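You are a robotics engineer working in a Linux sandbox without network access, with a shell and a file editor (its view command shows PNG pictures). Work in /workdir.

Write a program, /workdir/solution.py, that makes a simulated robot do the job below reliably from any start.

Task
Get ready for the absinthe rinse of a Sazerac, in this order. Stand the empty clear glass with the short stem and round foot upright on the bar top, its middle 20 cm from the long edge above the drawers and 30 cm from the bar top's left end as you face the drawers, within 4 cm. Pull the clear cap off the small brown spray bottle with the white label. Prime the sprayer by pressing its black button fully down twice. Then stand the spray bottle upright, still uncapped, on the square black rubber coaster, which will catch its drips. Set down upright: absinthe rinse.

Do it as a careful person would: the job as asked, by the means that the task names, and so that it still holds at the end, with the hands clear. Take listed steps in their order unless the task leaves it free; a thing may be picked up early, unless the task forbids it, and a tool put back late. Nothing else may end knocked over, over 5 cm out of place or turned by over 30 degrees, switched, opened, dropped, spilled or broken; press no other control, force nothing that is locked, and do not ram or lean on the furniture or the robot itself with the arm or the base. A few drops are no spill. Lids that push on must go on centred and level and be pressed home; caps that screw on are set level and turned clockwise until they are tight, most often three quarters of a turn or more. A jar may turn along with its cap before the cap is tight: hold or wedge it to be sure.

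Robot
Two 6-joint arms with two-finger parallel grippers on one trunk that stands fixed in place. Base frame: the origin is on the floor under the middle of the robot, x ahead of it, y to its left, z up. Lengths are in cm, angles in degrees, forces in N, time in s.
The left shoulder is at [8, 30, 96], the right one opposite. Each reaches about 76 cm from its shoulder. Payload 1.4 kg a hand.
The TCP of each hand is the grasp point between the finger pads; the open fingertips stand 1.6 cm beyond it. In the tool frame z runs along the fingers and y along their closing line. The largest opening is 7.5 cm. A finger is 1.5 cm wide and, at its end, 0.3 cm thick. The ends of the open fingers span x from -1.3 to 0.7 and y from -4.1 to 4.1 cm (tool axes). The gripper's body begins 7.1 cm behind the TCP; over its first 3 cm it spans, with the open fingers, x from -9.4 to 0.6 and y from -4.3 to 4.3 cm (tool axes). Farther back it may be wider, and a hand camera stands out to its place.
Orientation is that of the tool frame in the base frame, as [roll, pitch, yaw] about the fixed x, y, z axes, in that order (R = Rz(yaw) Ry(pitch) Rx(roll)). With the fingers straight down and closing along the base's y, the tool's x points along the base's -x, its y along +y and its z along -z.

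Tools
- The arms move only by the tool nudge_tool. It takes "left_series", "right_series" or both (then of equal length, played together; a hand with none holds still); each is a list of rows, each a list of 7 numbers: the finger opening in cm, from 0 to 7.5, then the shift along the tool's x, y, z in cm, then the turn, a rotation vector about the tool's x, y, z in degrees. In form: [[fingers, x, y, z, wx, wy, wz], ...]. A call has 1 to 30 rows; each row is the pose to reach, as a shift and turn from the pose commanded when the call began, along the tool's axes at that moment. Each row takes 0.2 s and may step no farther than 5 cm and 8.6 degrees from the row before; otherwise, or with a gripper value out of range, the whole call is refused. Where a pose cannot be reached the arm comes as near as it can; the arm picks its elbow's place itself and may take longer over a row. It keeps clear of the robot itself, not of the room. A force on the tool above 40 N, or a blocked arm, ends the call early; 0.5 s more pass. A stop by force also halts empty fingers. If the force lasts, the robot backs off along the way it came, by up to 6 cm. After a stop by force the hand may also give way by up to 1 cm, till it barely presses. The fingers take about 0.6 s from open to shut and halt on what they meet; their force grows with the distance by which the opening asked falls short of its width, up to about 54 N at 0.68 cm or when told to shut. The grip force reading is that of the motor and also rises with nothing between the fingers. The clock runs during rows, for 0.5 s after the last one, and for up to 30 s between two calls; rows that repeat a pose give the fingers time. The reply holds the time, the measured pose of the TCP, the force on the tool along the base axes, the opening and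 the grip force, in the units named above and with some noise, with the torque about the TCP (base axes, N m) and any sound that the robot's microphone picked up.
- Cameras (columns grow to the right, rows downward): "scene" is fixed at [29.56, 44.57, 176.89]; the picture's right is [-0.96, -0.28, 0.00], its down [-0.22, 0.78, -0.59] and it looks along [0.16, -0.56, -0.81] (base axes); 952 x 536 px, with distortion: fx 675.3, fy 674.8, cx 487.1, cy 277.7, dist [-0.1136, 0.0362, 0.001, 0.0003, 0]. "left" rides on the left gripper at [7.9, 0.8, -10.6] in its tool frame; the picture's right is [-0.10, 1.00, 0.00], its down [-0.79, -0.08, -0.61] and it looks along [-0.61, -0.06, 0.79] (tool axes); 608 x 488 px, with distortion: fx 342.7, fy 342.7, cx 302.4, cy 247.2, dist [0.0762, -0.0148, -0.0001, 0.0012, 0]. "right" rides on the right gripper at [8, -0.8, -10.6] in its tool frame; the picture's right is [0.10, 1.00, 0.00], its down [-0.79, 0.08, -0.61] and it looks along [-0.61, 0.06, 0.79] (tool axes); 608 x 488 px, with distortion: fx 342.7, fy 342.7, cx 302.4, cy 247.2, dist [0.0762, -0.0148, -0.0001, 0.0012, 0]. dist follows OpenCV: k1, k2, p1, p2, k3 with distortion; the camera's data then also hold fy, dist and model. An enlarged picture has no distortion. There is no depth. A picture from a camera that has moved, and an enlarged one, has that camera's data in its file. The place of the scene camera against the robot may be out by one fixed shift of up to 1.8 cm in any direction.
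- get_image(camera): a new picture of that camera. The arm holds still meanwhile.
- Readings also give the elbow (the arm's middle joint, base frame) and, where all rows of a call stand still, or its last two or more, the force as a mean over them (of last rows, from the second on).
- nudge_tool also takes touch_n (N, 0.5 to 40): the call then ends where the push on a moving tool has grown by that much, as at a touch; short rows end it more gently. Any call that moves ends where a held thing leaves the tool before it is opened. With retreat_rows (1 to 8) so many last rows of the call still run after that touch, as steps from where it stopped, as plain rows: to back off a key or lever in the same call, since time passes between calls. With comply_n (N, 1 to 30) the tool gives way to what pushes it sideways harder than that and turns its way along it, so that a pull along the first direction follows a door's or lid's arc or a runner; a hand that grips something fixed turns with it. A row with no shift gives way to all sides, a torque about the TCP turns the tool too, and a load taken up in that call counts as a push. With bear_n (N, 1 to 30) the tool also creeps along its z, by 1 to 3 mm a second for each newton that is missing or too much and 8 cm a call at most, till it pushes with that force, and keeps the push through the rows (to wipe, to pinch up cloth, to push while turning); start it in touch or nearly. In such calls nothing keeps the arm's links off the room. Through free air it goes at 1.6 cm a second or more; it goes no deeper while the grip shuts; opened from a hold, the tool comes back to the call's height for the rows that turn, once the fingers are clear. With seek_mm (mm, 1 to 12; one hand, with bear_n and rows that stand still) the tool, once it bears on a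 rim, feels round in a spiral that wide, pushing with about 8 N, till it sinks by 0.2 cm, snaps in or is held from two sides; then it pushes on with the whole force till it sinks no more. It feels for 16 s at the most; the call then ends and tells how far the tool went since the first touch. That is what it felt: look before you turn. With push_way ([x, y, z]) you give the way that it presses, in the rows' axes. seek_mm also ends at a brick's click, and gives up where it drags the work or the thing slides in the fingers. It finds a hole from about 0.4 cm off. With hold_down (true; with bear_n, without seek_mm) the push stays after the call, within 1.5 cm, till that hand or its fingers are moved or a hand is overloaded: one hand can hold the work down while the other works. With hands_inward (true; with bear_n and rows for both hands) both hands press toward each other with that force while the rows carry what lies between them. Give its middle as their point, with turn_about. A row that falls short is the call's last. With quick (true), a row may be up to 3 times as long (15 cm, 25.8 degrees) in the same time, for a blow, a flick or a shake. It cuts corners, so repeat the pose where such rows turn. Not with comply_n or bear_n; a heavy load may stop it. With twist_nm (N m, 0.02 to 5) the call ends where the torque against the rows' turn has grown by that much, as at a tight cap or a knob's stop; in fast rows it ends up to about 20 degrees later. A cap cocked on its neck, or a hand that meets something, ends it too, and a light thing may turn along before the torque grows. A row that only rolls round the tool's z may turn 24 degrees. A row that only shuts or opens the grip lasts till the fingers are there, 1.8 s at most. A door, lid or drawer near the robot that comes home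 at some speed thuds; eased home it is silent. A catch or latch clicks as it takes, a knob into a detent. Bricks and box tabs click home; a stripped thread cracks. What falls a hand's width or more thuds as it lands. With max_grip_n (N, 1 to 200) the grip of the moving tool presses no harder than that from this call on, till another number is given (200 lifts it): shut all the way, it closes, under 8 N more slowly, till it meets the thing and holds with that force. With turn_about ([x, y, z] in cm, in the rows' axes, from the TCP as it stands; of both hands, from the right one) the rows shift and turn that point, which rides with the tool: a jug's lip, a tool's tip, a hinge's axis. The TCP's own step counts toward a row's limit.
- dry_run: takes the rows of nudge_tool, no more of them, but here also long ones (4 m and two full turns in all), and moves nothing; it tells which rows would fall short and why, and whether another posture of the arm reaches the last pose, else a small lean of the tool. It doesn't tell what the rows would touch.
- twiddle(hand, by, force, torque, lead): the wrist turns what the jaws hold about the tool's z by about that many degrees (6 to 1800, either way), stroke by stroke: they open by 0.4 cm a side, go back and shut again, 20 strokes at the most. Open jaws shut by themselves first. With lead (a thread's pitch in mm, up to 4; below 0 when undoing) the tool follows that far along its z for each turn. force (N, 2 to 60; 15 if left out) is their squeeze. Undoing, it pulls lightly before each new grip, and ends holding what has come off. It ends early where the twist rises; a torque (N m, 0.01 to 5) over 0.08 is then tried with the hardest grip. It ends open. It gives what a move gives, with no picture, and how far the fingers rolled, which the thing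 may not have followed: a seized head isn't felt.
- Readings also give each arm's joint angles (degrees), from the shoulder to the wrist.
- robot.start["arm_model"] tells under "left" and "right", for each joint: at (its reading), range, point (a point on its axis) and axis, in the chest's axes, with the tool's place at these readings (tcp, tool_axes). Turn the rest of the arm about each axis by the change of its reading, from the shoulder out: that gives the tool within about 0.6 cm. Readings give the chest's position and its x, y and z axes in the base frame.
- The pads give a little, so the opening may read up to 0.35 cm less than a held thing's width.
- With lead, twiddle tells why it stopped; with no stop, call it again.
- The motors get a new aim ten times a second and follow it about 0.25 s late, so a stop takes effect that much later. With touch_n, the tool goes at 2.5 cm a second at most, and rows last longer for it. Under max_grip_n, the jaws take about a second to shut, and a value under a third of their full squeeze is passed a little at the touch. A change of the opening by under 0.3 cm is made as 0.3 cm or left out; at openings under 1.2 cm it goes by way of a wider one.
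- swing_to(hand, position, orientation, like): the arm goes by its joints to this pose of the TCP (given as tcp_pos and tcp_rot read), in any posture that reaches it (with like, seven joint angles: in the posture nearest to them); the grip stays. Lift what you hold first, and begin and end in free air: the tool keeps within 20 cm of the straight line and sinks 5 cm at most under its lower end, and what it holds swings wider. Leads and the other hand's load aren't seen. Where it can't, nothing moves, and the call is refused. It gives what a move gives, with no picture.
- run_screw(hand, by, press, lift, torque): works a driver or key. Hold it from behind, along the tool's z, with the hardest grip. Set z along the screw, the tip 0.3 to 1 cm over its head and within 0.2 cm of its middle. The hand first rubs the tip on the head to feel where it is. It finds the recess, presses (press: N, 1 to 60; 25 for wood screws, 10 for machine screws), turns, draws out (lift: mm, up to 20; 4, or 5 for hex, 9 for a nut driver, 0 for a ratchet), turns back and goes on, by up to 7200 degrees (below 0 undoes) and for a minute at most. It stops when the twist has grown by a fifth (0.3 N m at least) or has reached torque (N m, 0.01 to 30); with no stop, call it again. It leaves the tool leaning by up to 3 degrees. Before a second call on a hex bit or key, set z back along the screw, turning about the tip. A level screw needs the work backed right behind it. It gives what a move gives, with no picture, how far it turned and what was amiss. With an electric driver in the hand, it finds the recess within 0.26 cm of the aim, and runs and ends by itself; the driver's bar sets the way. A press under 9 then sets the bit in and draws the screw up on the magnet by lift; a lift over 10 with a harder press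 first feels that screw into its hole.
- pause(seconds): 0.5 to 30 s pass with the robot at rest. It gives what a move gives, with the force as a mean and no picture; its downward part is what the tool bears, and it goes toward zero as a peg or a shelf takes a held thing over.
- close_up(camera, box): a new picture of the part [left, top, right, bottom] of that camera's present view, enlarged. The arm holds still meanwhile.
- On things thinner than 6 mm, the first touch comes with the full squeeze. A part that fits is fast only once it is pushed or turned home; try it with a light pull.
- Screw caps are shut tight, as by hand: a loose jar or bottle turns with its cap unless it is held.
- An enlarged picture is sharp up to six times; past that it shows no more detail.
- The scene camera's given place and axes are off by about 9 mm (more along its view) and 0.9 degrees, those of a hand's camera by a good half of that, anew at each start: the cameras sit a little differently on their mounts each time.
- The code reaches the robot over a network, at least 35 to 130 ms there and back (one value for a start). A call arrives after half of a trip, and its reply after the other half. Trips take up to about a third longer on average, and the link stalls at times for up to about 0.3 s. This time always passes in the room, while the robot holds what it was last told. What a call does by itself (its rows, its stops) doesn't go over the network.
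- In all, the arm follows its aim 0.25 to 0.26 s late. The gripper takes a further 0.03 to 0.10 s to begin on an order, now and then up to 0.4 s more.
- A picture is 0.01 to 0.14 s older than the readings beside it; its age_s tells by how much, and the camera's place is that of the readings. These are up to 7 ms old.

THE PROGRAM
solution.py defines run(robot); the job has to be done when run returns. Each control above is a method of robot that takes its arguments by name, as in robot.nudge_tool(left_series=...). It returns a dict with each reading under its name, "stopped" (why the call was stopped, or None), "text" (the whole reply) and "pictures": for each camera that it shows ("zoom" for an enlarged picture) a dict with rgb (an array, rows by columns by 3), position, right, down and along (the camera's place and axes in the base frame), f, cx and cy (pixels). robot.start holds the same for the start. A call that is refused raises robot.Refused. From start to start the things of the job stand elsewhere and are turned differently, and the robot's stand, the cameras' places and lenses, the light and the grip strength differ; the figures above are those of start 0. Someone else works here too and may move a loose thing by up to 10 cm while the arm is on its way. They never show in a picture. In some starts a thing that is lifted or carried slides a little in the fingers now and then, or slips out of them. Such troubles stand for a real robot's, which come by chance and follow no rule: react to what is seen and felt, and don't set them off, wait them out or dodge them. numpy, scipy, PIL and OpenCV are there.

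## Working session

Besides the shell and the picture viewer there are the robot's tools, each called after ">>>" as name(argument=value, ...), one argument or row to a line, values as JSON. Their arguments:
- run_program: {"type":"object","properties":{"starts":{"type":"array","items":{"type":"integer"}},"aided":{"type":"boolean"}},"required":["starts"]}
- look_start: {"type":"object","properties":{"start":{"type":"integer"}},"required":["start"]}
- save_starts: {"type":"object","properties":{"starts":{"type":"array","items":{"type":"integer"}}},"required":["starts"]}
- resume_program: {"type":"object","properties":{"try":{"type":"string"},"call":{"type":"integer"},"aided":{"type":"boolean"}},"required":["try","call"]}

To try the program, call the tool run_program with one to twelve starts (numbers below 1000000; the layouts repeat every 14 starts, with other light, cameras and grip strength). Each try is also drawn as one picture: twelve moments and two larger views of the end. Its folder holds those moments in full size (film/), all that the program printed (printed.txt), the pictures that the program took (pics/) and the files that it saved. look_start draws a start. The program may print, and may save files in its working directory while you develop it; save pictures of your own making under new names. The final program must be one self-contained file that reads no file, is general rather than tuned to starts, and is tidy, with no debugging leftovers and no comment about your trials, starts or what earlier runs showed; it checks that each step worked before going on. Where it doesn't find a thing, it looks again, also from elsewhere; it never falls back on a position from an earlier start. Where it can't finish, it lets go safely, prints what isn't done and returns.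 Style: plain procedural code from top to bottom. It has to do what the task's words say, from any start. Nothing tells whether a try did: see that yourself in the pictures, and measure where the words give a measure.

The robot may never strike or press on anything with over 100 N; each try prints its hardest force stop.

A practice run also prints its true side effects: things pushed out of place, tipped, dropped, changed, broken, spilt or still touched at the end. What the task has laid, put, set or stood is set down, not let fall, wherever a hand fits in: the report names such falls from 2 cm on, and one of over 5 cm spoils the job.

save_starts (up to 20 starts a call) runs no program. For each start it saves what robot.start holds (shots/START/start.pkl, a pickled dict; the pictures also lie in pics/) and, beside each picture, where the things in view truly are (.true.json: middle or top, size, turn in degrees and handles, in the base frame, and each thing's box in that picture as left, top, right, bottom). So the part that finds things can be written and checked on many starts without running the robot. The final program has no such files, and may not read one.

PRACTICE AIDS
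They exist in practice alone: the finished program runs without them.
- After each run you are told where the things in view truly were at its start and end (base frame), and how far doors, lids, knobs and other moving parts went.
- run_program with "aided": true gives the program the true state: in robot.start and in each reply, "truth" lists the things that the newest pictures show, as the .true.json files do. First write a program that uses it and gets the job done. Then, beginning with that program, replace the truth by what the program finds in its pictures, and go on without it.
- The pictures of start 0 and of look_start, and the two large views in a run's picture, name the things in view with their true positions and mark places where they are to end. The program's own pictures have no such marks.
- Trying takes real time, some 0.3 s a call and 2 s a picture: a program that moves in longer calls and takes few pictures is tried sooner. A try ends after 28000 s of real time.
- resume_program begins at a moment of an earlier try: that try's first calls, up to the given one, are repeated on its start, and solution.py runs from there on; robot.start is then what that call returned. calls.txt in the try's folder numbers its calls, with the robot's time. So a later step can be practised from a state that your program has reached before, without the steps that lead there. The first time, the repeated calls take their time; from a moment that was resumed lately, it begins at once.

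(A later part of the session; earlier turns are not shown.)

```bash
cd /workdir; cat src/10_base.py src/15_body.py
```

```text
"""Absinthe rinse: place the glass, uncap and prime the atomiser, stand it on its coaster.

Lengths are in cm and angles in degrees, in the robot's base frame. A hand's pose is
(x, y, z, yaw, tilt): the fingers point towards `yaw`, raised by `tilt` from straight down,
and close along a level line.
"""
import cv2
import numpy as np
from scipy.optimize import least_squares
from scipy.sparse import csgraph, csr_matrix
from scipy.spatial import cKDTree
from scipy.spatial.transform import Rotation

BAR_Z, SLAB, COASTER_HEIGHT = 93.0, 4.0, 0.4
RADIUS = {'glass': 3.85, 'bottle': 1.95, 'cap': 1.0, 'coaster': 6.0, 'holder': 11.0}
HEIGHT = {'glass': 11.6, 'bottle': 12.3, 'cap': 2.3, 'holder': 24.0}
HANDS = ('left', 'right')
OUTWARD = {'left': 1.0, 'right': -1.0}
ARM_BASE = {'left': np.array([6.0, 30.0, 96.0]), 'right': np.array([6.0, -30.0, 96.0])}
UPPER_ARM, FOREARM, WRIST_LINK, ELBOW_KINK, LEAST_BEND = 26.4, 25.23, 7.39, 13.76, 8.0
WRIST_TO_TCP = np.array([4.35, 0.0, 16.66])
FRICTION = np.array([0.15, 0.55, 0.4, 0.3, 0.3, 0.25])
STIFFNESS = np.array([80.0, 80.0, 80.0, 10.0, 10.0, 10.0])
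OPEN = 7.5
UP = np.array([0.0, 0.0, 1.0])


# ---------------------------------------------------------------- kinematics

def turn(vector):
    return Rotation.from_rotvec(vector, degrees=True).as_matrix()


def heading(yaw):
    yaw = np.radians(yaw)
    return np.stack([np.cos(yaw), np.sin(yaw), 0 * yaw], -1)


def bearing(vector):
    return np.degrees(np.arctan2(vector[..., 1], vector[..., 0]))


def tool_axes(pose):
    ahead, tilt = heading(pose[..., 3]), np.radians(pose[..., 4:5])
    x = -np.cos(tilt) * ahead - np.sin(tilt) * UP
    z = np.sin(tilt) * ahead - np.cos(tilt) * UP
    return np.stack([x, np.cross(z, x), z], -1)


def joint_angles(hand, tcp, axes, least_bend=0.0):
    """The six joint angles for a tool pose, or for the nearest one where it is too far."""
    x, y, z = axes[..., 0], axes[..., 1], axes[..., 2]
    centre = tcp - axes @ WRIST_TO_TCP - ARM_BASE[hand]
    swing = bearing(centre)
    ahead, across = heading(swing), heading(swing + 90)
    side = np.arcsin(np.clip((z * across).sum(-1), -1, 1))
    pitch = np.arctan2((z * ahead).sum(-1), z[..., 2]) % (2 * np.pi)
    out = np.hypot(centre[..., 0], centre[..., 1]) - 2.0 - WRIST_LINK * np.sin(pitch)
    high = centre[..., 2] - WRIST_LINK * np.cos(pitch)
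    stretch = (out ** 2 + high ** 2 - UPPER_ARM ** 2 - FOREARM ** 2) / (2 * UPPER_ARM * FOREARM)
    bend = np.arccos(np.clip(stretch, -1, np.cos(np.radians(least_bend))))
    shoulder = np.arctan2(out, high) - np.arctan2(FOREARM * np.sin(bend), UPPER_ARM + FOREARM * np.cos(bend))
    elbow = bend + np.radians(ELBOW_KINK)
    back = -np.cos(pitch)[..., None] * ahead + np.sin(pitch)[..., None] * UP
    roll = np.arctan2((back * y).sum(-1), -(back * x).sum(-1))
    angles = [np.radians(swing), shoulder, elbow, pitch - shoulder - elbow, side, roll]
    return np.degrees(np.stack(angles, -1))


def arm_frames(hand, angles):
    """TCP and tool axes for joint angles, and the shoulder, elbow, wrist and wrist centre."""
    ahead, across = heading(angles[..., 0]), heading(angles[..., 0] + 90)
    shoulder, elbow, wrist, side, roll = (np.radians(angles[..., k:k + 1]) for k in range(1, 6))
    pitch = shoulder + elbow + wrist
    joints = [ARM_BASE[hand] + 2.0 * ahead]
    for length, slope in ((UPPER_ARM, shoulder), (FOREARM, shoulder + elbow - np.radians(ELBOW_KINK)),
                          (WRIST_LINK, pitch)):
        link = np.sin(slope) * ahead + np.cos(slope) * UP
        joints.append(joints[-1] + length * link)
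    z = np.cos(side) * link + np.sin(side) * across
    back = -np.cos(pitch) * ahead + np.sin(pitch) * UP
    x = -np.cos(roll) * back - np.sin(roll) * np.cross(z, back)
    axes = np.stack([x, np.cross(z, x), z], -1)
    return joints[-1] + axes @ WRIST_TO_TCP, axes, joints


def joint_errors(state, hand, angles):
    """By how much each joint truly stands off its reading: a steady offset and sag under gravity."""
    lever = np.sin(np.radians(np.cumsum(angles[..., 1:4], -1) - [0, ELBOW_KINK, 0]))
    torque = np.cumsum((lever * [8.5, 5.0, 1.4])[..., ::-1], -1)[..., ::-1]
    errors = np.zeros(angles.shape) + state['offsets'][hand]
    errors[..., 1:4] += state['sag'] * (torque - [9.0, 5.5, 0.9])
    return errors


def read_pose(reply, hand):
    axes = Rotation.from_euler('xyz', reply[hand + '_tcp_rot'], degrees=True).as_matrix()
    return np.array(reply[hand + '_tcp_pos'], float), axes


def read_angles(state, hand):
    return joint_angles(hand, *read_pose(state['reply'], hand))


def true_pose(state, hand):
    angles = read_angles(state, hand)
    tcp, axes, _ = arm_frames(hand, angles + joint_errors(state, hand, angles))
    yaw = bearing(axes[:, 1]) - 90
    tilt = np.degrees(np.arctan2(axes[:, 2] @ heading(yaw), -axes[2, 2]))
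    return np.array([*tcp, (yaw + 180) % 360 - 180, tilt])


def motor_angles(state, hand, poses):
    """The joint readings at which the hand truly has these poses."""
    angles = joint_angles(hand, poses[..., :3], tool_axes(poses), LEAST_BEND)
    return angles - joint_errors(state, hand, angles)


# ---------------------------------------------------------------- motion

def ask(state, control, **arguments):
    """Calls one of the robot's controls, and keeps its newest readings and what it heard."""
    reply = getattr(state['robot'], control)(**arguments)
    state['heard'] += str(reply.get('heard', ''))
    if 'left_tcp_pos' in reply:
        state['reply'] = reply
    return reply


def lead_for(lead, change):
    """Each joint's command leads by its friction in the way that the joint is to go."""
    return np.where(change > 0, np.maximum(lead, np.minimum(lead + 10 * change, FRICTION)),
                    np.minimum(lead, np.maximum(lead + 10 * change, -FRICTION)))


def windup(hand, angles):
    """How far each joint's command must lead for the hand to press down with 1 N."""
    tcp = arm_frames(hand, angles)[0]
    drops = tcp[..., None, 2] - arm_frames(hand, angles[..., None, :] + 0.01 * np.eye(6))[0][..., 2]
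    return np.degrees(drops / 100 / np.radians(0.01) / STIFFNESS)


def send(state, hand, angles, press=None):
    """Plays joint angles on one arm, a row each, while its downward force goes over to `press`."""
    press = state['press'][hand] if press is None else press
    forces = np.linspace(state['press'][hand], press, len(angles) + 1)[1:]
    state['press'][hand] = press
    commands = []
    for row, force in zip(angles, forces):
        state['lead'][hand] = lead_for(state['lead'][hand], row - state['aim'][hand])
        state['aim'][hand] = row
        commands.append(row + state['lead'][hand] + force * windup(hand, row))
    tcps, frames, _ = arm_frames(hand, np.array(commands))
    for first in range(0, len(tcps), 30):
        origin, axes = state['command'][hand]
        shifts = (tcps[first:first + 30] - origin) @ axes
        turns = Rotation.from_matrix(axes.T @ frames[first:first + 30]).as_rotvec(degrees=True)
        rows = [[state['grip'][hand], *row] for row in np.round(np.hstack([shifts, turns]), 4).tolist()]
        reply = ask(state, 'nudge_tool', **{hand + '_series': rows})
        trouble = reply['stopped'] or next((key for key in reply if 'out of reach' in key), None)
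        if trouble:
            take_stock(state, hand)
            raise InterruptedError(f'the {hand} arm stopped: {trouble}')
        state['command'][hand] = tcps[first + len(rows) - 1], frames[first + len(rows) - 1]


def take_stock(state, hand):
    """Takes the arm's command to be where the arm stands."""
    state['command'][hand] = read_pose(state['reply'], hand)
    state['aim'][hand], state['lead'][hand], state['press'][hand] = read_angles(state, hand), np.zeros(6), 0.0


def joint_path(hand, waypoints, step):
    """Rows through joint angles that start and end gently, at most about `step` cm or 2 `step` degrees apart."""
    fine = np.vstack([np.linspace(a, b, 12, endpoint=False) for a, b in zip(waypoints, waypoints[1:])] + [waypoints[-1]])
    tcps, frames, _ = arm_frames(hand, fine)
    turns = Rotation.from_matrix(frames[:-1].transpose(0, 2, 1) @ frames[1:]).magnitude()
    sizes = np.max([np.linalg.norm(np.diff(tcps, axis=0), axis=1), np.degrees(turns) / 2,
                    np.abs(np.diff(fine, axis=0)).max(1) / 3], 0)
    along = np.append(0, np.cumsum(sizes + 1e-9))
    count = int(along[-1] / step) + 3
    speeds = np.minimum(1.0, np.minimum(np.arange(1, count + 1), np.arange(count, 0, -1)) / 3)
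    marks = along[-1] * np.cumsum(speeds) / speeds.sum()
    return np.stack([np.interp(marks, along, column) for column in fine.T], 1)


def swing(state, hand, waypoints, step=3.5, press=None):
    """Moves through joint angles."""
    send(state, hand, joint_path(hand, [state['aim'][hand], *waypoints], step), press)


def move(state, hand, poses, step=1.0):
    """Moves through poses; those that follow each other are joined by straight lines."""
    poses = np.array(poses, float)
    poses[:, 3] = np.unwrap(poses[:, 3], period=360)
    fine = [np.linspace(a, b, 4, endpoint=False) for a, b in zip(poses, poses[1:])]
    swing(state, hand, motor_angles(state, hand, np.vstack(fine + [poses[-1]])), step)


def settle(state, hand, tolerance=0.12):
    """The soft joints stop short of their aim: lets the command lead further until the hand is there."""
    aim = state['aim'][hand]
    for _ in range(4):
        if np.linalg.norm(arm_frames(hand, aim)[0] - read_pose(state['reply'], hand)[0]) < tolerance:
            return
        lead, error = state['lead'][hand], np.clip(aim - read_angles(state, hand), -0.6, 0.6)
        lead = np.where(error > 0, np.maximum(lead + error, lead_for(lead, error)),
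                        np.minimum(lead + error, lead_for(lead, error)))
        state['lead'][hand] = np.clip(lead, -FRICTION - 0.8, FRICTION + 0.8)
        send(state, hand, [aim])


def bear(state, hand, force, rate=2.0):
    """Presses down with `force` N, or pulls up below zero, where the hand is aimed; `rate` N a row."""
    count = int(abs(force - state['press'][hand]) / rate) + 1
    send(state, hand, [state['aim'][hand]] * count, force)


def relax(state, hand):
    """Brings the command back to where the arm stands, so that the hand pushes on nothing."""
    if abs(state['press'][hand]) > 3:
        bear(state, hand, np.copysign(3, state['press'][hand]))
    state['aim'][hand], state['lead'][hand] = read_angles(state, hand), np.zeros(6)
    send(state, hand, [state['aim'][hand]] * 2, 0.0)


def set_grip(state, hand, opening, force=30):
    state['grip'][hand] = float(opening)
    rows = [[float(opening), 0, 0, 0, 0, 0, 0]] * 3
    if ask(state, 'nudge_tool', **{hand + '_series': rows}, max_grip_n=force)['stopped']:
        take_stock(state, hand)
    return grip_width(state, hand)


def grip_width(state, hand):
    return state['reply'][hand + '_grip_width']


def polar_pose(hand, swing, reach, z, tilt, skew=0.0):
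    """A pose given from the arm's base; `swing` and `skew` count outward, away from the other arm."""
    swing, skew = OUTWARD[hand] * swing, OUTWARD[hand] * skew
    return np.array([*(ARM_BASE[hand] + reach * heading(swing))[:2], z, swing + skew, tilt])


def new_state(robot):
    state = {'robot': robot, 'reply': robot.start, 'grip': dict.fromkeys(HANDS, OPEN), 'sag': np.zeros(3),
             'offsets': {hand: np.zeros(6) for hand in HANDS}, 'scene_error': np.zeros(7), 'mount': {},
             'mount_error': {hand: np.zeros(3) for hand in HANDS}, 'matched': [], 'command': {}, 'aim': {}, 'lead': {},
             'press': {}, 'heard': '', 'at': {}, 'presses': 0}
    for hand in HANDS:
        take_stock(state, hand)
    return state


# ---------------------------------------------------------------- the robot's body

FINGER_BALLS = np.array([(-0.1, 0.1, 0.8, 0.9), (-0.7, 0.3, -1.2, 1.5), (-1.0, 1.2, -3.6, 1.9),
                         (-4.0, 1.4, -4.3, 1.9), (-7.4, 1.4, -4.8, 2.0)])
PALM_BALLS = np.array([(-1.8, 2.3, -7.6, 2.8), (-1.8, -2.3, -7.6, 2.8), (-6.8, 2.3, -7.6, 2.8),
                       (-6.8, -2.3, -7.6, 2.8), (-4.35, 0, -12, 3.5), (-9.5, 0, -16.7, 3.8)])
CAMERA_BALLS = np.array([(1.0, 0, -12.2, 1.3), (3.6, 0, -12.2, 1.3), (6.2, 0, -12.2, 1.3), (9.1, 0, -12.2, 1.9)])


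def body(hand, angles, opening=OPEN):
    """Centres and radii of balls that cover an arm with its hand."""
    tcp, axes, (shoulder, elbow, wrist, centre) = arm_frames(hand, angles)
    slope = np.radians(angles[..., 1:2] + angles[..., 2:3])
    knee = wrist - 24.5 * (np.sin(slope) * heading(angles[..., 0]) + np.cos(slope) * UP)
    finger = FINGER_BALLS + [0, opening / 2, 0, 0]
    balls = np.vstack([finger, finger * [1, -1, 1, 1], PALM_BALLS, CAMERA_BALLS])
    links = [np.linspace(a, b, count, endpoint=False, axis=-2)
             for a, b, count in ((centre, wrist, 2), (wrist, knee, 6), (knee, elbow, 1), (elbow, shoulder, 5))]
    centres = np.concatenate([tcp[..., None, :] + balls[:, :3] @ axes.swapaxes(-1, -2), *links], -2)
    return centres, np.append(balls[:, 3], [3.8] * 14)
```

```bash
cd /workdir; cat src/40_plan.py src/50_look.py
```

```text
# ---------------------------------------------------------------- planning

JOINT_LIMITS = np.array([[-150, -88, ELBOW_KINK + LEAST_BEND, -88, -88, -118], [150, 118, 145, 88, 88, 118]])
PARKED = {hand: np.array([30.0 * OUTWARD[hand], -35, 110, 82, 0, 0]) for hand in HANDS}
OTHER = dict(zip(HANDS, HANDS[::-1]))
SKEWS = np.arange(-70.0, 71.0, 10.0)
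OFF_OPPOSITE = np.array([0.0, 20.0, 40.0])
CARRY, LEG, HOVER, EXTRA_TRIP = 2.5, 12.0, 0.6, 120.0

# A hold: the hand's tilt, the TCP's height over the thing's foot and how far it stays short of its axis, from how
# far back the hand comes in and how wide open, the most it bears down, and what the hold costs in a plan.
HOLD_FIELDS = ('tilt', 'height', 'short', 'stand_off', 'opening', 'load', 'cost')
GLASS_HOLDS = [dict(zip(HOLD_FIELDS, (tilt, height, short, 7.0, OPEN, 0.0, cost)))
               for tilt, height, short, cost in ((65, 6.1, 0.55, 0), (70, 7.1, 0.7, 25), (75, 8.2, 0.9, 200),
                                                 (80, 9.1, 1.2, 500))]
BODY_HOLD = dict(zip(HOLD_FIELDS, (67, 6.3, 0.4, 5.5, 6.4, 34.0, 0)))
CAP_HOLD = dict(zip(HOLD_FIELDS, (50, 11.8, 0.65, 4.0, 3.0, -32.0, 0)))
CAP_DOWN_HOLD = dict(CAP_HOLD, height=CAP_HOLD['height'] - 10.05, load=0.0)
BUTTON_HOLD = dict(zip(HOLD_FIELDS, (78, 13.9, -0.4, 6.0, 0.0, 36.0, 0)), at_first={'tilt': 50, 'height': 11.5})
HOLDS = {'glass': GLASS_HOLDS, 'bottle': [BODY_HOLD]}


def hold_pose(hold, base, yaw, back=0.0, up=0.0):
    """The hand's pose for a hold on a thing that stands at `base`."""
    yaw = np.asarray(yaw, float)
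    tcp = base + (hold['height'] + up) * UP - (hold['short'] + back) * heading(yaw)
    return np.concatenate([tcp, np.stack([yaw, np.full(yaw.shape, hold['tilt'])], -1)], -1)


def clear_pose(hold, base, yaw):
    """The pose from which the hand goes in to a hold, with the whole thing in view of its camera."""
    return hold_pose(dict(hold, **hold.get('at_first', {})), base, yaw, hold['stand_off'], HOVER)


def raised(hand, angles, rise=16.0):
    """The arm leaned back from these angles until its wrist has risen by about `rise`."""
    wrist = arm_frames(hand, angles)[2][2]
    lean = np.degrees(rise / np.linalg.norm((wrist - ARM_BASE[hand])[..., :2], axis=-1, keepdims=True))
    return np.minimum(angles + lean * [0, -1, 0, 1, 0, 0], JOINT_LIMITS[1] - 3)


def gaps(centres, radii, base, name):
    """Distances from balls to a thing that stands at `base`."""
    offsets = centres - base
    beside = np.hypot(offsets[..., 0], offsets[..., 1]) - RADIUS[name]
    return np.hypot(np.maximum(beside, 0), np.maximum(offsets[..., 2] - HEIGHT[name], 0)) - radii


def arm_room(hand, angles, opening, things):
    """How clear the arm stays of the things and of the other arm, which is parked."""
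    centres, radii = body(hand, angles, opening)
    parked = arm_frames(OTHER[hand], PARKED[OTHER[hand]])[0]
    room = np.linalg.norm((centres - parked)[..., :2], axis=-1) - radii - 11
    for name in things.keys() & HEIGHT.keys():
        room = np.minimum(room, gaps(centres, radii, things[name], name))
    return room.min(-1)


def joint_room(angles):
    """How clear the joints stay of their limits, with 3 degrees counted as 1 cm."""
    return np.minimum(angles - JOINT_LIMITS[0], JOINT_LIMITS[1] - angles).min(-1) / 3


def floor_room(bases, name, things):
    """How clear a thing at each of `bases` stays of the other things."""
    return np.min([np.linalg.norm((bases - place)[..., :2], axis=-1) - RADIUS[name] - RADIUS[other]
                   for other, place in things.items()] + [np.full(bases.shape[:-1], 99.0)], 0)


def price(room):
    return np.where(room > 0.7, 400 * np.exp(-np.maximum(room, 0)), np.inf)


def without(things, *names):
    return {name: place for name, place in things.items() if name not in names}


def docking(state, hand, hold, bases, yaws, things):
    """What it costs to come down beside each of `bases`, go in at its yaw and bear on the hold."""
    costs = np.full(len(bases), np.inf)
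    held, clear = (motor_angles(state, hand, pose(hold, bases, yaws)) for pose in (hold_pose, clear_pose))
    reached = np.minimum(joint_room(held), joint_room(clear)) > 0.7
    held, clear = held[reached], clear[reached]
    stretch = joint_room(np.stack([held, clear, held + hold['load'] * windup(hand, held)])).min(0)
    way = np.concatenate([np.linspace(held, clear, 3), np.linspace(clear, raised(hand, clear), 5)[1:4]])
    costs[reached] = (hold['cost'] + price(stretch) + price(arm_room(hand, way, hold['opening'], things).min(0))
                      + 0.2 * np.abs(held[:, 4]))
    return costs


def carrying_room(state, hand, hold, name, bases, yaws, things):
    """How clear the arm and what it carries stay of the other things, over each of `bases`."""
    angles = motor_angles(state, hand, hold_pose(hold, bases, yaws, up=CARRY / 2))
    return np.minimum(arm_room(hand, angles, 2 * RADIUS[name], things), floor_room(bases, name, without(things, 'coaster')))


def bar_spots(state, name):
    """A lattice of places on the front part of the bar top, clear of its borders."""
    margin = RADIUS[name] + 3
    depth, along = np.mgrid[margin:42:2.0, margin:115:2.0].reshape(2, -1, 1)
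    return state['corner'] + depth * heading(state['bar_yaw']) - along * heading(state['bar_yaw'] + 90)


def roadmap(state, hand, hold, name, spots, things):
    """For one hand and hold: what it costs to carry the thing from each of the first two spots to all spots and yaws."""
    bases, skews = np.repeat(spots, len(SKEWS), 0), np.tile(SKEWS, len(spots))
    yaws = bearing(bases - ARM_BASE[hand]) + skews
    angles = motor_angles(state, hand, hold_pose(hold, bases, yaws))
    nodes = np.flatnonzero(joint_room(angles) > 0.3)
    toll = (1 + price(carrying_room(state, hand, hold, name, bases[nodes], yaws[nodes], things)) / 15
            + 6 * np.exp(-joint_room(angles[nodes])) + 2 * (floor_room(bases[nodes], name, things) < 0))
    nodes, toll = nodes[np.isfinite(toll)], toll[np.isfinite(toll)]
    dock = np.full(len(bases), np.inf)
    dock[nodes] = docking(state, hand, hold, bases[nodes], yaws[nodes], things)
    points = np.column_stack([bases[nodes, :2], skews[nodes] / 5])
    a, b = cKDTree(points).query_pairs(3.5, output_type='ndarray').T
    weights = (np.linalg.norm(points[a] - points[b], axis=1) + 0.01) * (toll[a] + toll[b]) / 2
    ends = np.flatnonzero(np.isfinite(dock[:2 * len(SKEWS)]))
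    graph = csr_matrix((np.concatenate([weights, weights, dock[ends]]),
                        (np.concatenate([nodes[a], nodes[b], len(bases) + ends // len(SKEWS)]),
                         np.concatenate([nodes[b], nodes[a], ends]))), shape=(len(bases) + 2,) * 2)
    costs, previous = csgraph.dijkstra(graph, indices=[len(bases), len(bases) + 1], return_predecessors=True)
    return {'hand': hand, 'hold': hold, 'bases': bases, 'yaws': yaws, 'dock': dock, 'previous': previous,
            'costs': (costs[:, :-2] + dock).reshape(2, len(spots), len(SKEWS))}


def chart(state, name, target, things):
    """All spots, the first two being the thing's place and `target`; the roadmaps; and the cost from both to each."""
    spots = bar_spots(state, name)
    spots = np.vstack([state['at'][name], target, spots])
    maps = [roadmap(state, hand, hold, name, spots, things) for hand in HANDS for hold in HOLDS[name]]
    costs = np.min([each['costs'] for each in maps], (0, 3)) + EXTRA_TRIP
    costs[:, 2:] += price(floor_room(spots[2:], name, things))
    costs[0, 0] = costs[1, 1] = 0.0
    return spots, maps, costs


def trip(maps, end, spot):
    """The cheapest way to carry the thing from the first or second spot to another one."""
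    best = min(maps, key=lambda each: each['costs'][end, spot].min())
    nodes = [spot * len(SKEWS) + best['costs'][end, spot].argmin()]
    while 0 <= best['previous'][end, nodes[0]] < len(best['bases']):
        nodes.insert(0, best['previous'][end, nodes[0]])
    return {'hand': best['hand'], 'hold': best['hold'], 'bases': best['bases'][nodes], 'yaws': best['yaws'][nodes]}


def trips_to(state, name, target, things):
    """The cost and the trips that take a thing to `target`: one, or two with a change of grip or hand between."""
    _, maps, costs = chart(state, name, target, things)
    spot = 1 + costs[:, 1:].sum(0).argmin()
    if not np.isfinite(costs[:, spot].sum()):
        return np.inf, []
    return costs[:, spot].sum(), [trip(maps, 0, spot)] + [trip(maps, 1, spot)] * int(spot != 1)


def berth(state, spots, name, carried, trips):
    """How clear a thing at each of the spots would stay of the trips of another."""
    room = np.full(len(spots), 99.0)
    for each in trips:
        for base, yaw in zip(each['bases'], each['yaws']):
            poses = [hold_pose(each['hold'], base, yaw, back) for back in (0, each['hold']['stand_off'])]
            balls = body(each['hand'], motor_angles(state, each['hand'], np.array(poses)))
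            room = np.min([room, gaps(*balls, spots[:, None, None], name).min((1, 2)),
                           floor_room(spots, name, {carried: base})], 0)
    return room


def facing(state, holder, bases, yaws, things):
    """The cost and the yaw for the other hand to work on the bottle's top, as nearly opposite the holder as suits."""
    options = yaws + 180 - OUTWARD[holder] * OFF_OPPOSITE[:, None]
    costs = np.array([sum(docking(state, OTHER[holder], hold, bases, own, things) for hold in (CAP_HOLD, BUTTON_HOLD))
                      for own in options]) + 2 * OFF_OPPOSITE[:, None]
    return costs.min(0), options[costs.argmin(0), np.arange(len(yaws))]


def work_chart(state, things):
    """The bottle's chart, and by hand, spot and yaw the cost of holding it there for the other hand."""
    spots, maps, costs = chart(state, 'bottle', things['coaster'], things)
    work = np.array([each['dock'] for each in maps])
    for each, own in zip(maps, work):
        nodes = np.isfinite(own) & (floor_room(each['bases'], 'bottle', things) > 0)
        own[~nodes] = np.inf
        own[nodes] += facing(state, each['hand'], each['bases'][nodes], each['yaws'][nodes], things)[0]
    return maps, costs, work.reshape(len(maps), len(spots), -1) + np.minimum(costs[1], 1000)[:, None] / 2


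def work_plan(state):
    """The hand that is to hold the bottle, its yaw and the other's, and the trip to a fit spot if one is needed first."""
    things = without(state['at'], 'bottle')
    maps, costs, work = work_chart(state, things)
    totals = work + costs[0, :, None]
    if not np.isfinite(totals.min()):
        raise RuntimeError('there is no place where both hands can work on the bottle')
    which, spot, skew = np.unravel_index(totals.argmin(), totals.shape)
    holder, node = maps[which]['hand'], [spot * len(SKEWS) + skew]
    yaws = maps[which]['yaws'][node]
    other_yaws = facing(state, holder, maps[which]['bases'][node], yaws, things)[1]
    return holder, yaws[0], other_yaws[0], trip(maps, 0, spot) if spot else None


def glass_plan(state):
    """What to carry next, and how, to get the glass to its goal: the bottle, if that is or would get in the way."""
    things = without(state['at'], 'glass')
    cost, trips = trips_to(state, 'glass', state['goal'], things)
    free_cost, free_trips = trips_to(state, 'glass', state['goal'], without(things, 'bottle'))
    _, later, work = work_chart(state, dict(without(things, 'bottle'), glass=state['goal']))
    work = work.min((0, 2))
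    spots, maps, first = chart(state, 'bottle', things['coaster'], without(state['at'], 'bottle'))
    aside = (first[0] + price(berth(state, spots, 'bottle', 'glass', free_trips) / 1.5)
             + np.minimum(work, work.min() + later[1]))[2:]
    if free_cost + aside.min() + EXTRA_TRIP < cost + (later[0] + work).min():
        return 'bottle', trip(maps, 0, 2 + aside.argmin())
    if not trips:
        raise RuntimeError('the glass cannot be carried to its place')
    return 'glass', trips[0]


def cap_place(state, hand, yaw):
    """A free place for the cap on the side of the hand that holds it, and the hand's yaw there."""
    spots = bar_spots(state, 'cap')
    bottle, coaster = state['at']['bottle'], state['at']['coaster']
    things = dict(state['at'], holder=bottle - 12 * heading(true_pose(state, OTHER[hand])[3]))
    spots = spots[(spots - bottle) @ heading(yaw) < -8]
    bases = np.repeat(spots, len(SKEWS), 0)
    yaws = bearing(bases - ARM_BASE[hand]) + np.tile(SKEWS, len(spots))
    lane = np.linalg.norm(bases[:, None] - np.linspace(bottle, coaster, 8), axis=2).min(1)
    costs = (docking(state, hand, CAP_DOWN_HOLD, bases, yaws, things) + price(floor_room(bases, 'cap', things))
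             + 300 * np.exp(-lane / 4) + 2 * np.linalg.norm(bases - bottle, axis=1)
             + 100 * np.exp(-(bases - state['corner']) @ heading(state['bar_yaw']) / 4))
    if not np.isfinite(costs.min()):
        raise RuntimeError('there is no free place for the cap')
    return bases[costs.argmin()], yaws[costs.argmin()]


# ---------------------------------------------------------------- keeping track of things

SURVEY = ((30, 34, 110, 22, 0), (-5, 38, 110, 27, 0), (-42, 41, 110, 30, 0), (-25, 47, 113, 48, -30))
THINGS = ('glass', 'bottle', 'coaster')
SURE = {'glass': 0.4, 'bottle': 0.55, 'coaster': 0.4}
LIKELY = {'glass': 0.28, 'bottle': 0.4, 'coaster': 0.25}
CLOSE = {'glass from the side': 0.38, 'bottle': 0.45, 'sprayer': 0.3}
MOVED = 1.8


def park(state, hand):
    if not np.allclose(state['aim'][hand], PARKED[hand], atol=0.1):
        swing(state, hand, [PARKED[hand]])


def tour(state, hand):
    """Pictures of the bar top from one hand, from several sides."""
    set_grip(state, hand, OPEN)
    views = []
    for pose in SURVEY:
        move(state, hand, [polar_pose(hand, *pose)], 3.5)
        views.append(hand_view(state, hand))
    park(state, hand)
    return views


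def survey(state):
    """Calibrates cameras and arms against the bar top, and measures out the glass's place."""
    for hand in HANDS:
        park(state, hand)
    state['scene'] = scene_mosaic(state)
    views = []
    for hand in HANDS:
        own = tour(state, hand)
        fit_mount(state, hand, own)
        pairs = [match_stone(state['scene'], placed(state, view)) for view in own]
        if all(each is None for each in pairs):
            raise RuntimeError(f'the {hand} hand camera does not recognise the bar top')
        state['matched'] += [dict(view, pairs=each) for view, each in zip(own, pairs) if each is not None]
        views += own
    calibrate(state)
    stone = np.vstack([on_bar(state['scene'], view['pairs'][:, 2:]) for view in state['matched']])
    corner, yaw, seen = find_corner([state['scene']] + [placed(state, view) for view in views], stone)
    if seen < 15:
        raise RuntimeError('the corner of the bar top was not found')
    state['corner'], state['bar_yaw'] = corner, yaw
    state['goal'] = corner + 20 * heading(yaw) - 30 * heading(yaw + 90)


def hidden(state, view, point):
    """Whether an arm stands between the camera and the point."""
    ray = (point - view['place']) / np.linalg.norm(point - view['place'])
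    for hand in set(HANDS) - {view.get('hand')}:
        angles = read_angles(state, hand)
        centres, radii = body(hand, angles + joint_errors(state, hand, angles))
        if (np.linalg.norm(np.cross(centres - view['place'], ray), axis=1) < radii).any():
            return True
    return False


def find(state, view, name, near=True):
    """Notes where the view shows a thing, near its last place or anywhere within reach; tells whether it does."""
    last = state['at'].get(name)
    middle = state['corner'] + 25 * heading(state['bar_yaw']) - 55 * heading(state['bar_yaw'] + 90)
    centre, halves = (last, (12, 12, 0)) if near else (middle, (22, 52, 0))
    if name == 'coaster':
        place, score = search_coaster(view, centre, halves, state['at'])
    else:
        place, score = search(view, name, centre, halves, state['bar_yaw'])
    stayed = last is not None and np.linalg.norm(place - last) < MOVED
    found = score > (LIKELY if stayed else SURE)[name] and (stayed or not hidden(state, view, place + 3 * UP))
    if found:
        state['at'][name] = place
    return found


def lookout(state, hand, place):
    """A picture of a place from a parked hand that rises to look over."""
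    swing_angle = OUTWARD[hand] * bearing(place - ARM_BASE[hand])
    move(state, hand, [polar_pose(hand, swing_angle, 24, 116, 38)], 3.5)
    view = hand_view(state, hand)
    park(state, hand)
    return view


def look(state):
    """With both arms parked, finds the things afresh: from the scene camera, else from the hands."""
    missing = THINGS
    if state['at']:
        view = scene_view(state, [state['at'][name] for name in THINGS], 12)
        missing = [name for name in missing if not find(state, view, name)]
        for hand in HANDS:
            missing = [name for name in missing if not find(state, lookout(state, hand, state['at'][name]), name)]
    for hand in (None, *HANDS):
        if missing:
            for view in tour(state, hand) if hand else [scene_mosaic(state)]:
                missing = [name for name in missing if not find(state, view, name, near=False)]
    if missing:
        raise RuntimeError(f'the {missing[0]} is nowhere to be seen as it should stand')


def unmoved(state, names):
    """While an arm is out, looks whether these things still stand where they were, as far as they are in sight."""
    before = dict(state['at'])
    view = scene_view(state, [before[name] for name in names], 12)
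    for name in names:
        find(state, view, name)
    return all(np.linalg.norm(state['at'][name] - before[name]) < MOVED for name in names)


def sight(state, hand, shape, expected, halves):
    """Where the foot of a thing close before the hand is, as that hand reckons; None if it is not there."""
    base, score = search(hand_view(state, hand), shape, expected, halves, true_pose(state, hand)[3])
    return base if score > CLOSE[shape] and np.linalg.norm(base - expected) < 3 else None
```

```bash
cd /workdir; cat src/60_job.py; cat dev/rec.py
```

```text
# ---------------------------------------------------------------- handling things

WEIGHT = {'glass': 2.0, 'bottle': 1.0}
GRIP_WIDTHS = {'glass': (6.0, 7.35), 'bottle': (3.3, 4.2), 'cap': (1.5, 2.1)}
SIDE_SHAPE = {'glass': 'glass from the side', 'bottle': 'bottle'}


def holds(state, hand, name):
    least, most = GRIP_WIDTHS[name]
    return least < grip_width(state, hand) < most


def must_sight(state, hand, shape, expected, halves):
    base = sight(state, hand, shape, expected, halves)
    if base is None:
        raise InterruptedError(f'the {hand} hand does not see the {shape} where it should be')
    return base


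def come_down(state, hand, name, hold, yaw):
    """Comes down beside a standing thing in stages, and looks at each whether anything has been moved."""
    base = state['at'][name]
    set_grip(state, hand, hold['opening'])
    for rise, step in ((16.0, 3.5), (7.5, 1.5)):
        pose = clear_pose(hold, base, yaw)
        swing(state, hand, [raised(hand, motor_angles(state, hand, pose), rise)], step)
        state['low'][hand] = {'hold': hold, 'exit': None, 'carries': None}
        if not unmoved(state, THINGS):
            raise InterruptedError('something has been moved')
    sight(state, hand, SIDE_SHAPE[name], base, (5, 6, 1.2))
    swing(state, hand, [motor_angles(state, hand, pose)], 1.5)
    return must_sight(state, hand, SIDE_SHAPE[name], base, (5, 6, 1.2))


def come_opposite(state, hand, hold, yaw):
    """Comes down beside the top of the bottle that the other hand holds."""
    set_grip(state, hand, hold['opening'])
    clear = motor_angles(state, hand, clear_pose(hold, state['at']['bottle'], yaw))
    state['low'][hand] = {'hold': hold, 'exit': None, 'carries': None}
    swing(state, hand, [raised(hand, clear)])
    swing(state, hand, [clear], 1.5)
    return must_sight(state, hand, 'bottle', state['at']['bottle'], (1.6, 1.6, 1.2))


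def go_in(state, hand, base, yaw, shape, halves=(0.8, 0.8, 0.8)):
    """Goes in to the hold, with a last look on the way; returns where the hand sees the thing's foot."""
    low = state['low'][hand]
    for back in (low['hold']['stand_off'] / 2.5, 0.0):
        low['exit'] = clear_pose(low['hold'], base, yaw)
        move(state, hand, [true_pose(state, hand), hold_pose(low['hold'], base, yaw, back)], 0.8)
        settle(state, hand)
        if back:
            base = must_sight(state, hand, shape, base, halves)
    return base


def back_out(state, hand):
    """Backs a hand away from the thing that it was at, raises it and parks it."""
    low = state['low'][hand]
    if low:
        if low['exit'] is not None:
            move(state, hand, [true_pose(state, hand), low['exit']], 0.8)
            low['exit'] = None
        lowest = body(hand, state['aim'][hand])[0][:18, 2].min()
        swing(state, hand, [raised(hand, state['aim'][hand], max(BAR_Z + 19 - lowest, 0))], 2.0)
        state['low'][hand] = None
    park(state, hand)


def take(state, hand, name, hold, yaw, force):
    """Grips a standing thing; returns where the hand sees its foot."""
    base = go_in(state, hand, come_down(state, hand, name, hold, yaw), yaw, SIDE_SHAPE[name])
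    set_grip(state, hand, 0, force)
    if not holds(state, hand, name):
        raise InterruptedError(f'the {name} is not between the fingers')
    return base


def held_foot(state, hand):
    """Where the foot of the carried thing is if it has not slid in the fingers."""
    hold, here = state['low'][hand]['hold'], true_pose(state, hand)
    return here[:3] + hold['short'] * heading(here[3]) - hold['height'] * UP


def foot_height(state, hand):
    """How high the carried thing hangs over the bar top; by sight, since it may have slid."""
    low, foot = state['low'][hand], held_foot(state, hand)
    seen = sight(state, hand, SIDE_SHAPE[low['carries']], foot, (1.6, 0.8, 2.0)) if low['carries'] != 'cap' else None
    return (foot if seen is None else seen)[2] - low['floor']


def set_down(state, hand):
    """Lowers the carried thing until it stands, and lets go of it."""
    here = true_pose(state, hand)
    move(state, hand, [here, here - [0, 0, max(foot_height(state, hand) - 0.3, 0), 0, 0]], 0.5)
    bear(state, hand, 2.5, 0.7)
    let_go(state, hand)


def let_go(state, hand):
    """Opens the hand with no push left in the arm; its way out is then straight back, as far as there is room."""
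    low = state['low'][hand]
    relax(state, hand)
    set_grip(state, hand, max(low['hold']['opening'], min(grip_width(state, hand) + 1.5, OPEN)))
    if low['carries']:
        here = true_pose(state, hand)
        backs = np.linspace(low['hold']['stand_off'], 0, 5)[:, None]
        poses = here + np.hstack([HOVER * UP - backs * heading(here[3]), 0 * backs, 0 * backs])
        angles = motor_angles(state, hand, poses)
        room = arm_room(hand, angles, grip_width(state, hand), without(state['at'], low['carries']))
        state['at'][low['carries']] = np.append(held_foot(state, hand)[:2], BAR_Z)
        low.update(exit=poses[np.minimum(np.minimum(room, joint_room(angles) + 0.3), 0.3).argmax()], carries=None)


def carry(state, name, route):
    """Picks a thing up, carries it over the bar top along the route, leg by leg, and sets it down."""
    hand, hold, yaws = route['hand'], route['hold'], route['yaws']
    base = take(state, hand, name, hold, yaws[0], 30)
    bases = np.vstack([np.append(base[:2], BAR_Z), route['bases'][1:]])
    poses = hold_pose(hold, bases, yaws, up=base[2] - BAR_Z + CARRY)
    for _ in range(2):
        poses[1:-1] = (poses[:-2] + 2 * poses[1:-1] + poses[2:]) / 4
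    state['low'][hand].update(carries=name, floor=base[2])
    bear(state, hand, -WEIGHT[name], 1.0)
    move(state, hand, [true_pose(state, hand), poses[0]], 0.6)
    along = np.append(0, np.cumsum(np.linalg.norm(np.diff(bases, axis=0), axis=1)))
    others = [other for other in THINGS if other != name]
    for leg in np.array_split(np.arange(len(poses)), int(along[-1] / LEG) + 1):
        if not holds(state, hand, name):
            raise InterruptedError(f'the {name} has slid out of its hold')
        if not unmoved(state, others):
            things = without(state['at'], name)
            if (carrying_room(state, hand, hold, name, bases[leg[0]:], yaws[leg[0]:], things).min() < 0.7
                    or np.isinf(docking(state, hand, hold, bases[-1:], yaws[-1:], things)[0])):
                raise InterruptedError('something has been moved into the way')
        poses[:, 2] += np.clip(CARRY - 1 - foot_height(state, hand), 0, 1)
        move(state, hand, poses[leg], 1.2)
    settle(state, hand, 0.3)
    set_down(state, hand)
    back_out(state, hand)


def pull_cap(state, holder, yaw):
    """While the holder bears the bottle down on the bar top, the other hand pulls the cap off and stands it aside."""
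    hand = OTHER[holder]
    place, place_yaw = cap_place(state, hand, yaw)
    base = go_in(state, hand, come_opposite(state, hand, CAP_HOLD, yaw), yaw, 'bottle')
    set_grip(state, hand, 0, 30)
    if not holds(state, hand, 'cap'):
        raise InterruptedError('the cap is not between the fingers')
    height = true_pose(state, hand)[2]
    for force in range(4, int(-CAP_HOLD['load']) + 1, 2):
        bear(state, holder, force + 3)
        bear(state, hand, -force)
        if true_pose(state, hand)[2] - height > 2.2 + 0.08 * force:
            break
    else:
        raise InterruptedError('the cap does not come off')
    state['low'][hand]['exit'] = None
    free = motor_angles(state, hand, hold_pose(CAP_HOLD, base, yaw, 3, 3.5))
    send(state, hand, np.linspace(state['aim'][hand], free, force // 2 + 3)[1:], 0.0)
    state['uncapped'] = holds(state, hand, 'cap') or 'pop' in state['heard']
    bear(state, holder, 5)
    if not holds(state, hand, 'cap'):
        raise InterruptedError('the fingers lost the cap')
    above = motor_angles(state, hand, hold_pose(CAP_DOWN_HOLD, place, place_yaw, up=base[2] - BAR_Z + 1.5))
    state['low'][hand].update(hold=CAP_DOWN_HOLD, carries='cap', floor=base[2])
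    swing(state, hand, [raised(hand, above, 12), above], 2.0)
    settle(state, hand, 0.3)
    set_down(state, hand)
    back_out(state, hand)


def prime(state, hand, yaw):
    """Presses the button with the flat underside of the shut fingers, harder until it clicks and then home."""
    go_in(state, hand, come_opposite(state, hand, BUTTON_HOLD, yaw), yaw, 'sprayer', (0, 0.8, 0.8))
    while state['presses'] < 2:
        clicks = state['heard'].count('click')
        for force in range(2, int(BUTTON_HOLD['load']) + 1, 2):
            bear(state, hand, force)
            if state['heard'].count('click') > clicks:
                state['presses'] += 1
                bear(state, hand, min(1.35 * force + 4, BUTTON_HOLD['load']), 1.5)
                hand_view(state, hand)
                break
        bear(state, hand, 0)
        settle(state, hand, 0.25)
        if state['heard'].count('click') == clicks:
            raise InterruptedError('the button did not click')
    back_out(state, hand)


def stand_clear(state):
    """Sets down what is carried, lets go and parks both hands; the one that holds the bottle for the other goes last."""
    for hand in sorted(HANDS, key=lambda each: bool(state['low'][each]) and state['low'][each]['hold'] is BODY_HOLD):
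        low = state['low'][hand]
        if low and low['carries'] and holds(state, hand, low['carries']):
            set_down(state, hand)
        elif low and (low['carries'] or low['exit'] is not None):
            let_go(state, hand)
        back_out(state, hand)


# ---------------------------------------------------------------- the job

STEPS = ('stand the glass in its place', 'pull the cap off', 'press the button twice', 'stand the bottle on the coaster')


def to_do(state):
    """The steps that are not done yet, in their order."""
    at = state['at']
    if not at.keys() >= set(THINGS):
        return STEPS
    done = (np.linalg.norm(at['glass'] - state['goal']) < 1.8, state['uncapped'], state['presses'] >= 2,
            np.linalg.norm(at['bottle'] - at['coaster']) < 1.6)
    return [step for step, is_done in zip(STEPS, done) if not is_done]


def do_step(state, step):
    if step == STEPS[0]:
        carry(state, *glass_plan(state))
    elif step == STEPS[-1]:
        trips = trips_to(state, 'bottle', state['at']['coaster'], without(state['at'], 'bottle'))[1]
        if not trips:
            raise RuntimeError('the bottle cannot be carried to the coaster')
        carry(state, 'bottle', trips[0])
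    else:
        holder, yaw, other_yaw, route = work_plan(state)
        if route:
            carry(state, 'bottle', route)
            return
        take(state, holder, 'bottle', BODY_HOLD, yaw, 45)
        bear(state, holder, 6)
        if not state['uncapped']:
            pull_cap(state, holder, other_yaw)
        prime(state, OTHER[holder], other_yaw)
        stand_clear(state)


def run(robot):
    state = new_state(robot)
    state.update(low=dict.fromkeys(HANDS), uncapped=False)
    for rounds_left in range(16, -3, -1):
        try:
            stand_clear(state)
            if 'goal' not in state:
                survey(state)
            look(state)
            if not to_do(state) or rounds_left <= 0:
                break
            do_step(state, to_do(state)[0])
        except (InterruptedError, robot.Refused) as trouble:
            print(f'Beginning the step anew: {trouble}.')
        except RuntimeError as trouble:
            print(f'Giving up: {trouble}.')
            break
    print('Not done: ' + '; '.join(to_do(state)) + '.' if to_do(state) else 'Done.')


# ---- development recorder
import pickle as _pk, time as _tm, traceback as _tb, builtins as _bi
class _Rec:
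    def __init__(s, robot):
        s._r = robot; s.start = robot.start; s.Refused = robot.Refused; s.log = []; s.t = 0; s.pics = 0
    def __getattr__(s, name):
        def call(**kw):
            r = getattr(s._r, name)(**kw); s.t = r.get('time_s', s.t)
            q = {k: v for k, v in r.items() if k not in ('pictures', 'text')}
            q['pictures'] = {c: dict({k: v for k, v in p.items() if k != 'rgb'}) for c, p in r['pictures'].items()}
            s.log.append((name, kw, q))
            odd = {k: v for k, v in r.items() if 'out of reach' in k or k == 'heard' or k == 'stopped' and v}
            if odd: print('   !!', odd, '')
            return r
        return call
_run = run
_lines, _G = [], {'searches': []}
def print(*a):
    _lines.append('%d %.0fs ' % (len(_G['rec'].log), _G['rec'].t) + ' '.join(str(x) for x in a))
def _wrap(name, before=None, after=None):
    f = globals()[name]
    def g(*a, **k):
        if before: print(name, before(*a, **k))
        r = f(*a, **k)
        if after:
            t = after(r, *a, **k)
            if t is not None: print('  ' + name, t)
        return r
    globals()[name] = g
def _arm(S, h):
    r = S['reply']; return '%s err %s at %s F %s w %s' % (h[0], read_pose(r, h)[0] - arm_frames(h, S['aim'][h])[0], true_pose(S, h).round(1), r[h + '_contact_force'], r[h + '_grip_width'])
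def _searched(r, v, name, c, hv):
    _G['searches'].append((len(_G['rec'].log), name, np.array(c), hv, r, {k: x for k, x in v.items() if k != 'rgb' and k != 'pairs'}))
    return '%s %s %s d %s s %.2f' % (v.get('hand', 'scene'), name, r[0].round(1), r[0] - np.array(c), r[1]) + (' tool %s' % ((r[0] - v['tcp']) @ v['tool']) if hv[2] else '')
_wrap('new_state', after=lambda r, *a: _G.update(S=r))
_wrap('calibrate', after=lambda r, S: '%d %.2f %s' % (len(S['matched']), r, S['scene_error']))
_wrap('find_corner', after=lambda r, *a: r)
_wrap('search', after=lambda r, v, name, c, hv, *a: _searched(r, v, name, c, hv))
_wrap('search_coaster', after=lambda r, v, c, hv, th: _searched(r, v, 'coaster', c, hv))
_wrap('carry', before=lambda S, n, t: '%s %s t%d %s y%d -> %s y%d' % (n, t['hand'], t['hold']['tilt'], t['bases'][0, :2], t['yaws'][0], t['bases'][-1, :2], t['yaws'][-1]))
_wrap('come_down', before=lambda S, h, n, hold, y: '%s %s t%d y%d' % (h, n, hold['tilt'], y))
_wrap('come_opposite', before=lambda S, h, hold, y: '%s t%d y%d' % (h, hold['tilt'], y))
_wrap('go_in', after=lambda r, S, h, *a: _arm(S, h))
_wrap('set_grip', after=lambda r, S, h, o, *a: '%s %s' % (o, _arm(S, h)) if S.get('low', {}).get(h) else None)
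_wrap('bear', after=lambda r, S, h, f, *a: '%.1f %s' % (f, _arm(S, h)))
_wrap('move', after=lambda r, S, h, *a: _arm(S, h) if S.get('low', {}).get(h) else None)
_wrap('foot_height', after=lambda r, *a: '%.2f' % r)
_wrap('look', before=lambda S, *a: '')
def run(robot):
    rec = _G['rec'] = _Rec(robot); t0 = _tm.process_time()
    np.set_printoptions(suppress=True, precision=2, linewidth=200)
    try:
        _run(rec)
    except Exception:
        _lines.append(_tb.format_exc()); pass
    _pk.dump(dict(start={k: v for k, v in robot.start.items()}, log=rec.log, searches=_G['searches']), open('log.pkl', 'wb'))
    _pk.dump({k: v for k, v in _G['S'].items() if k not in ('robot', 'scene', 'matched', 'reply')}, open('state.pkl', 'wb'))
    open('log.txt', 'w').write('\n'.join(_lines) + '\ncpu %.0f\n' % (_tm.process_time() - t0))
    _bi.print(_lines[-1][-150:])
```

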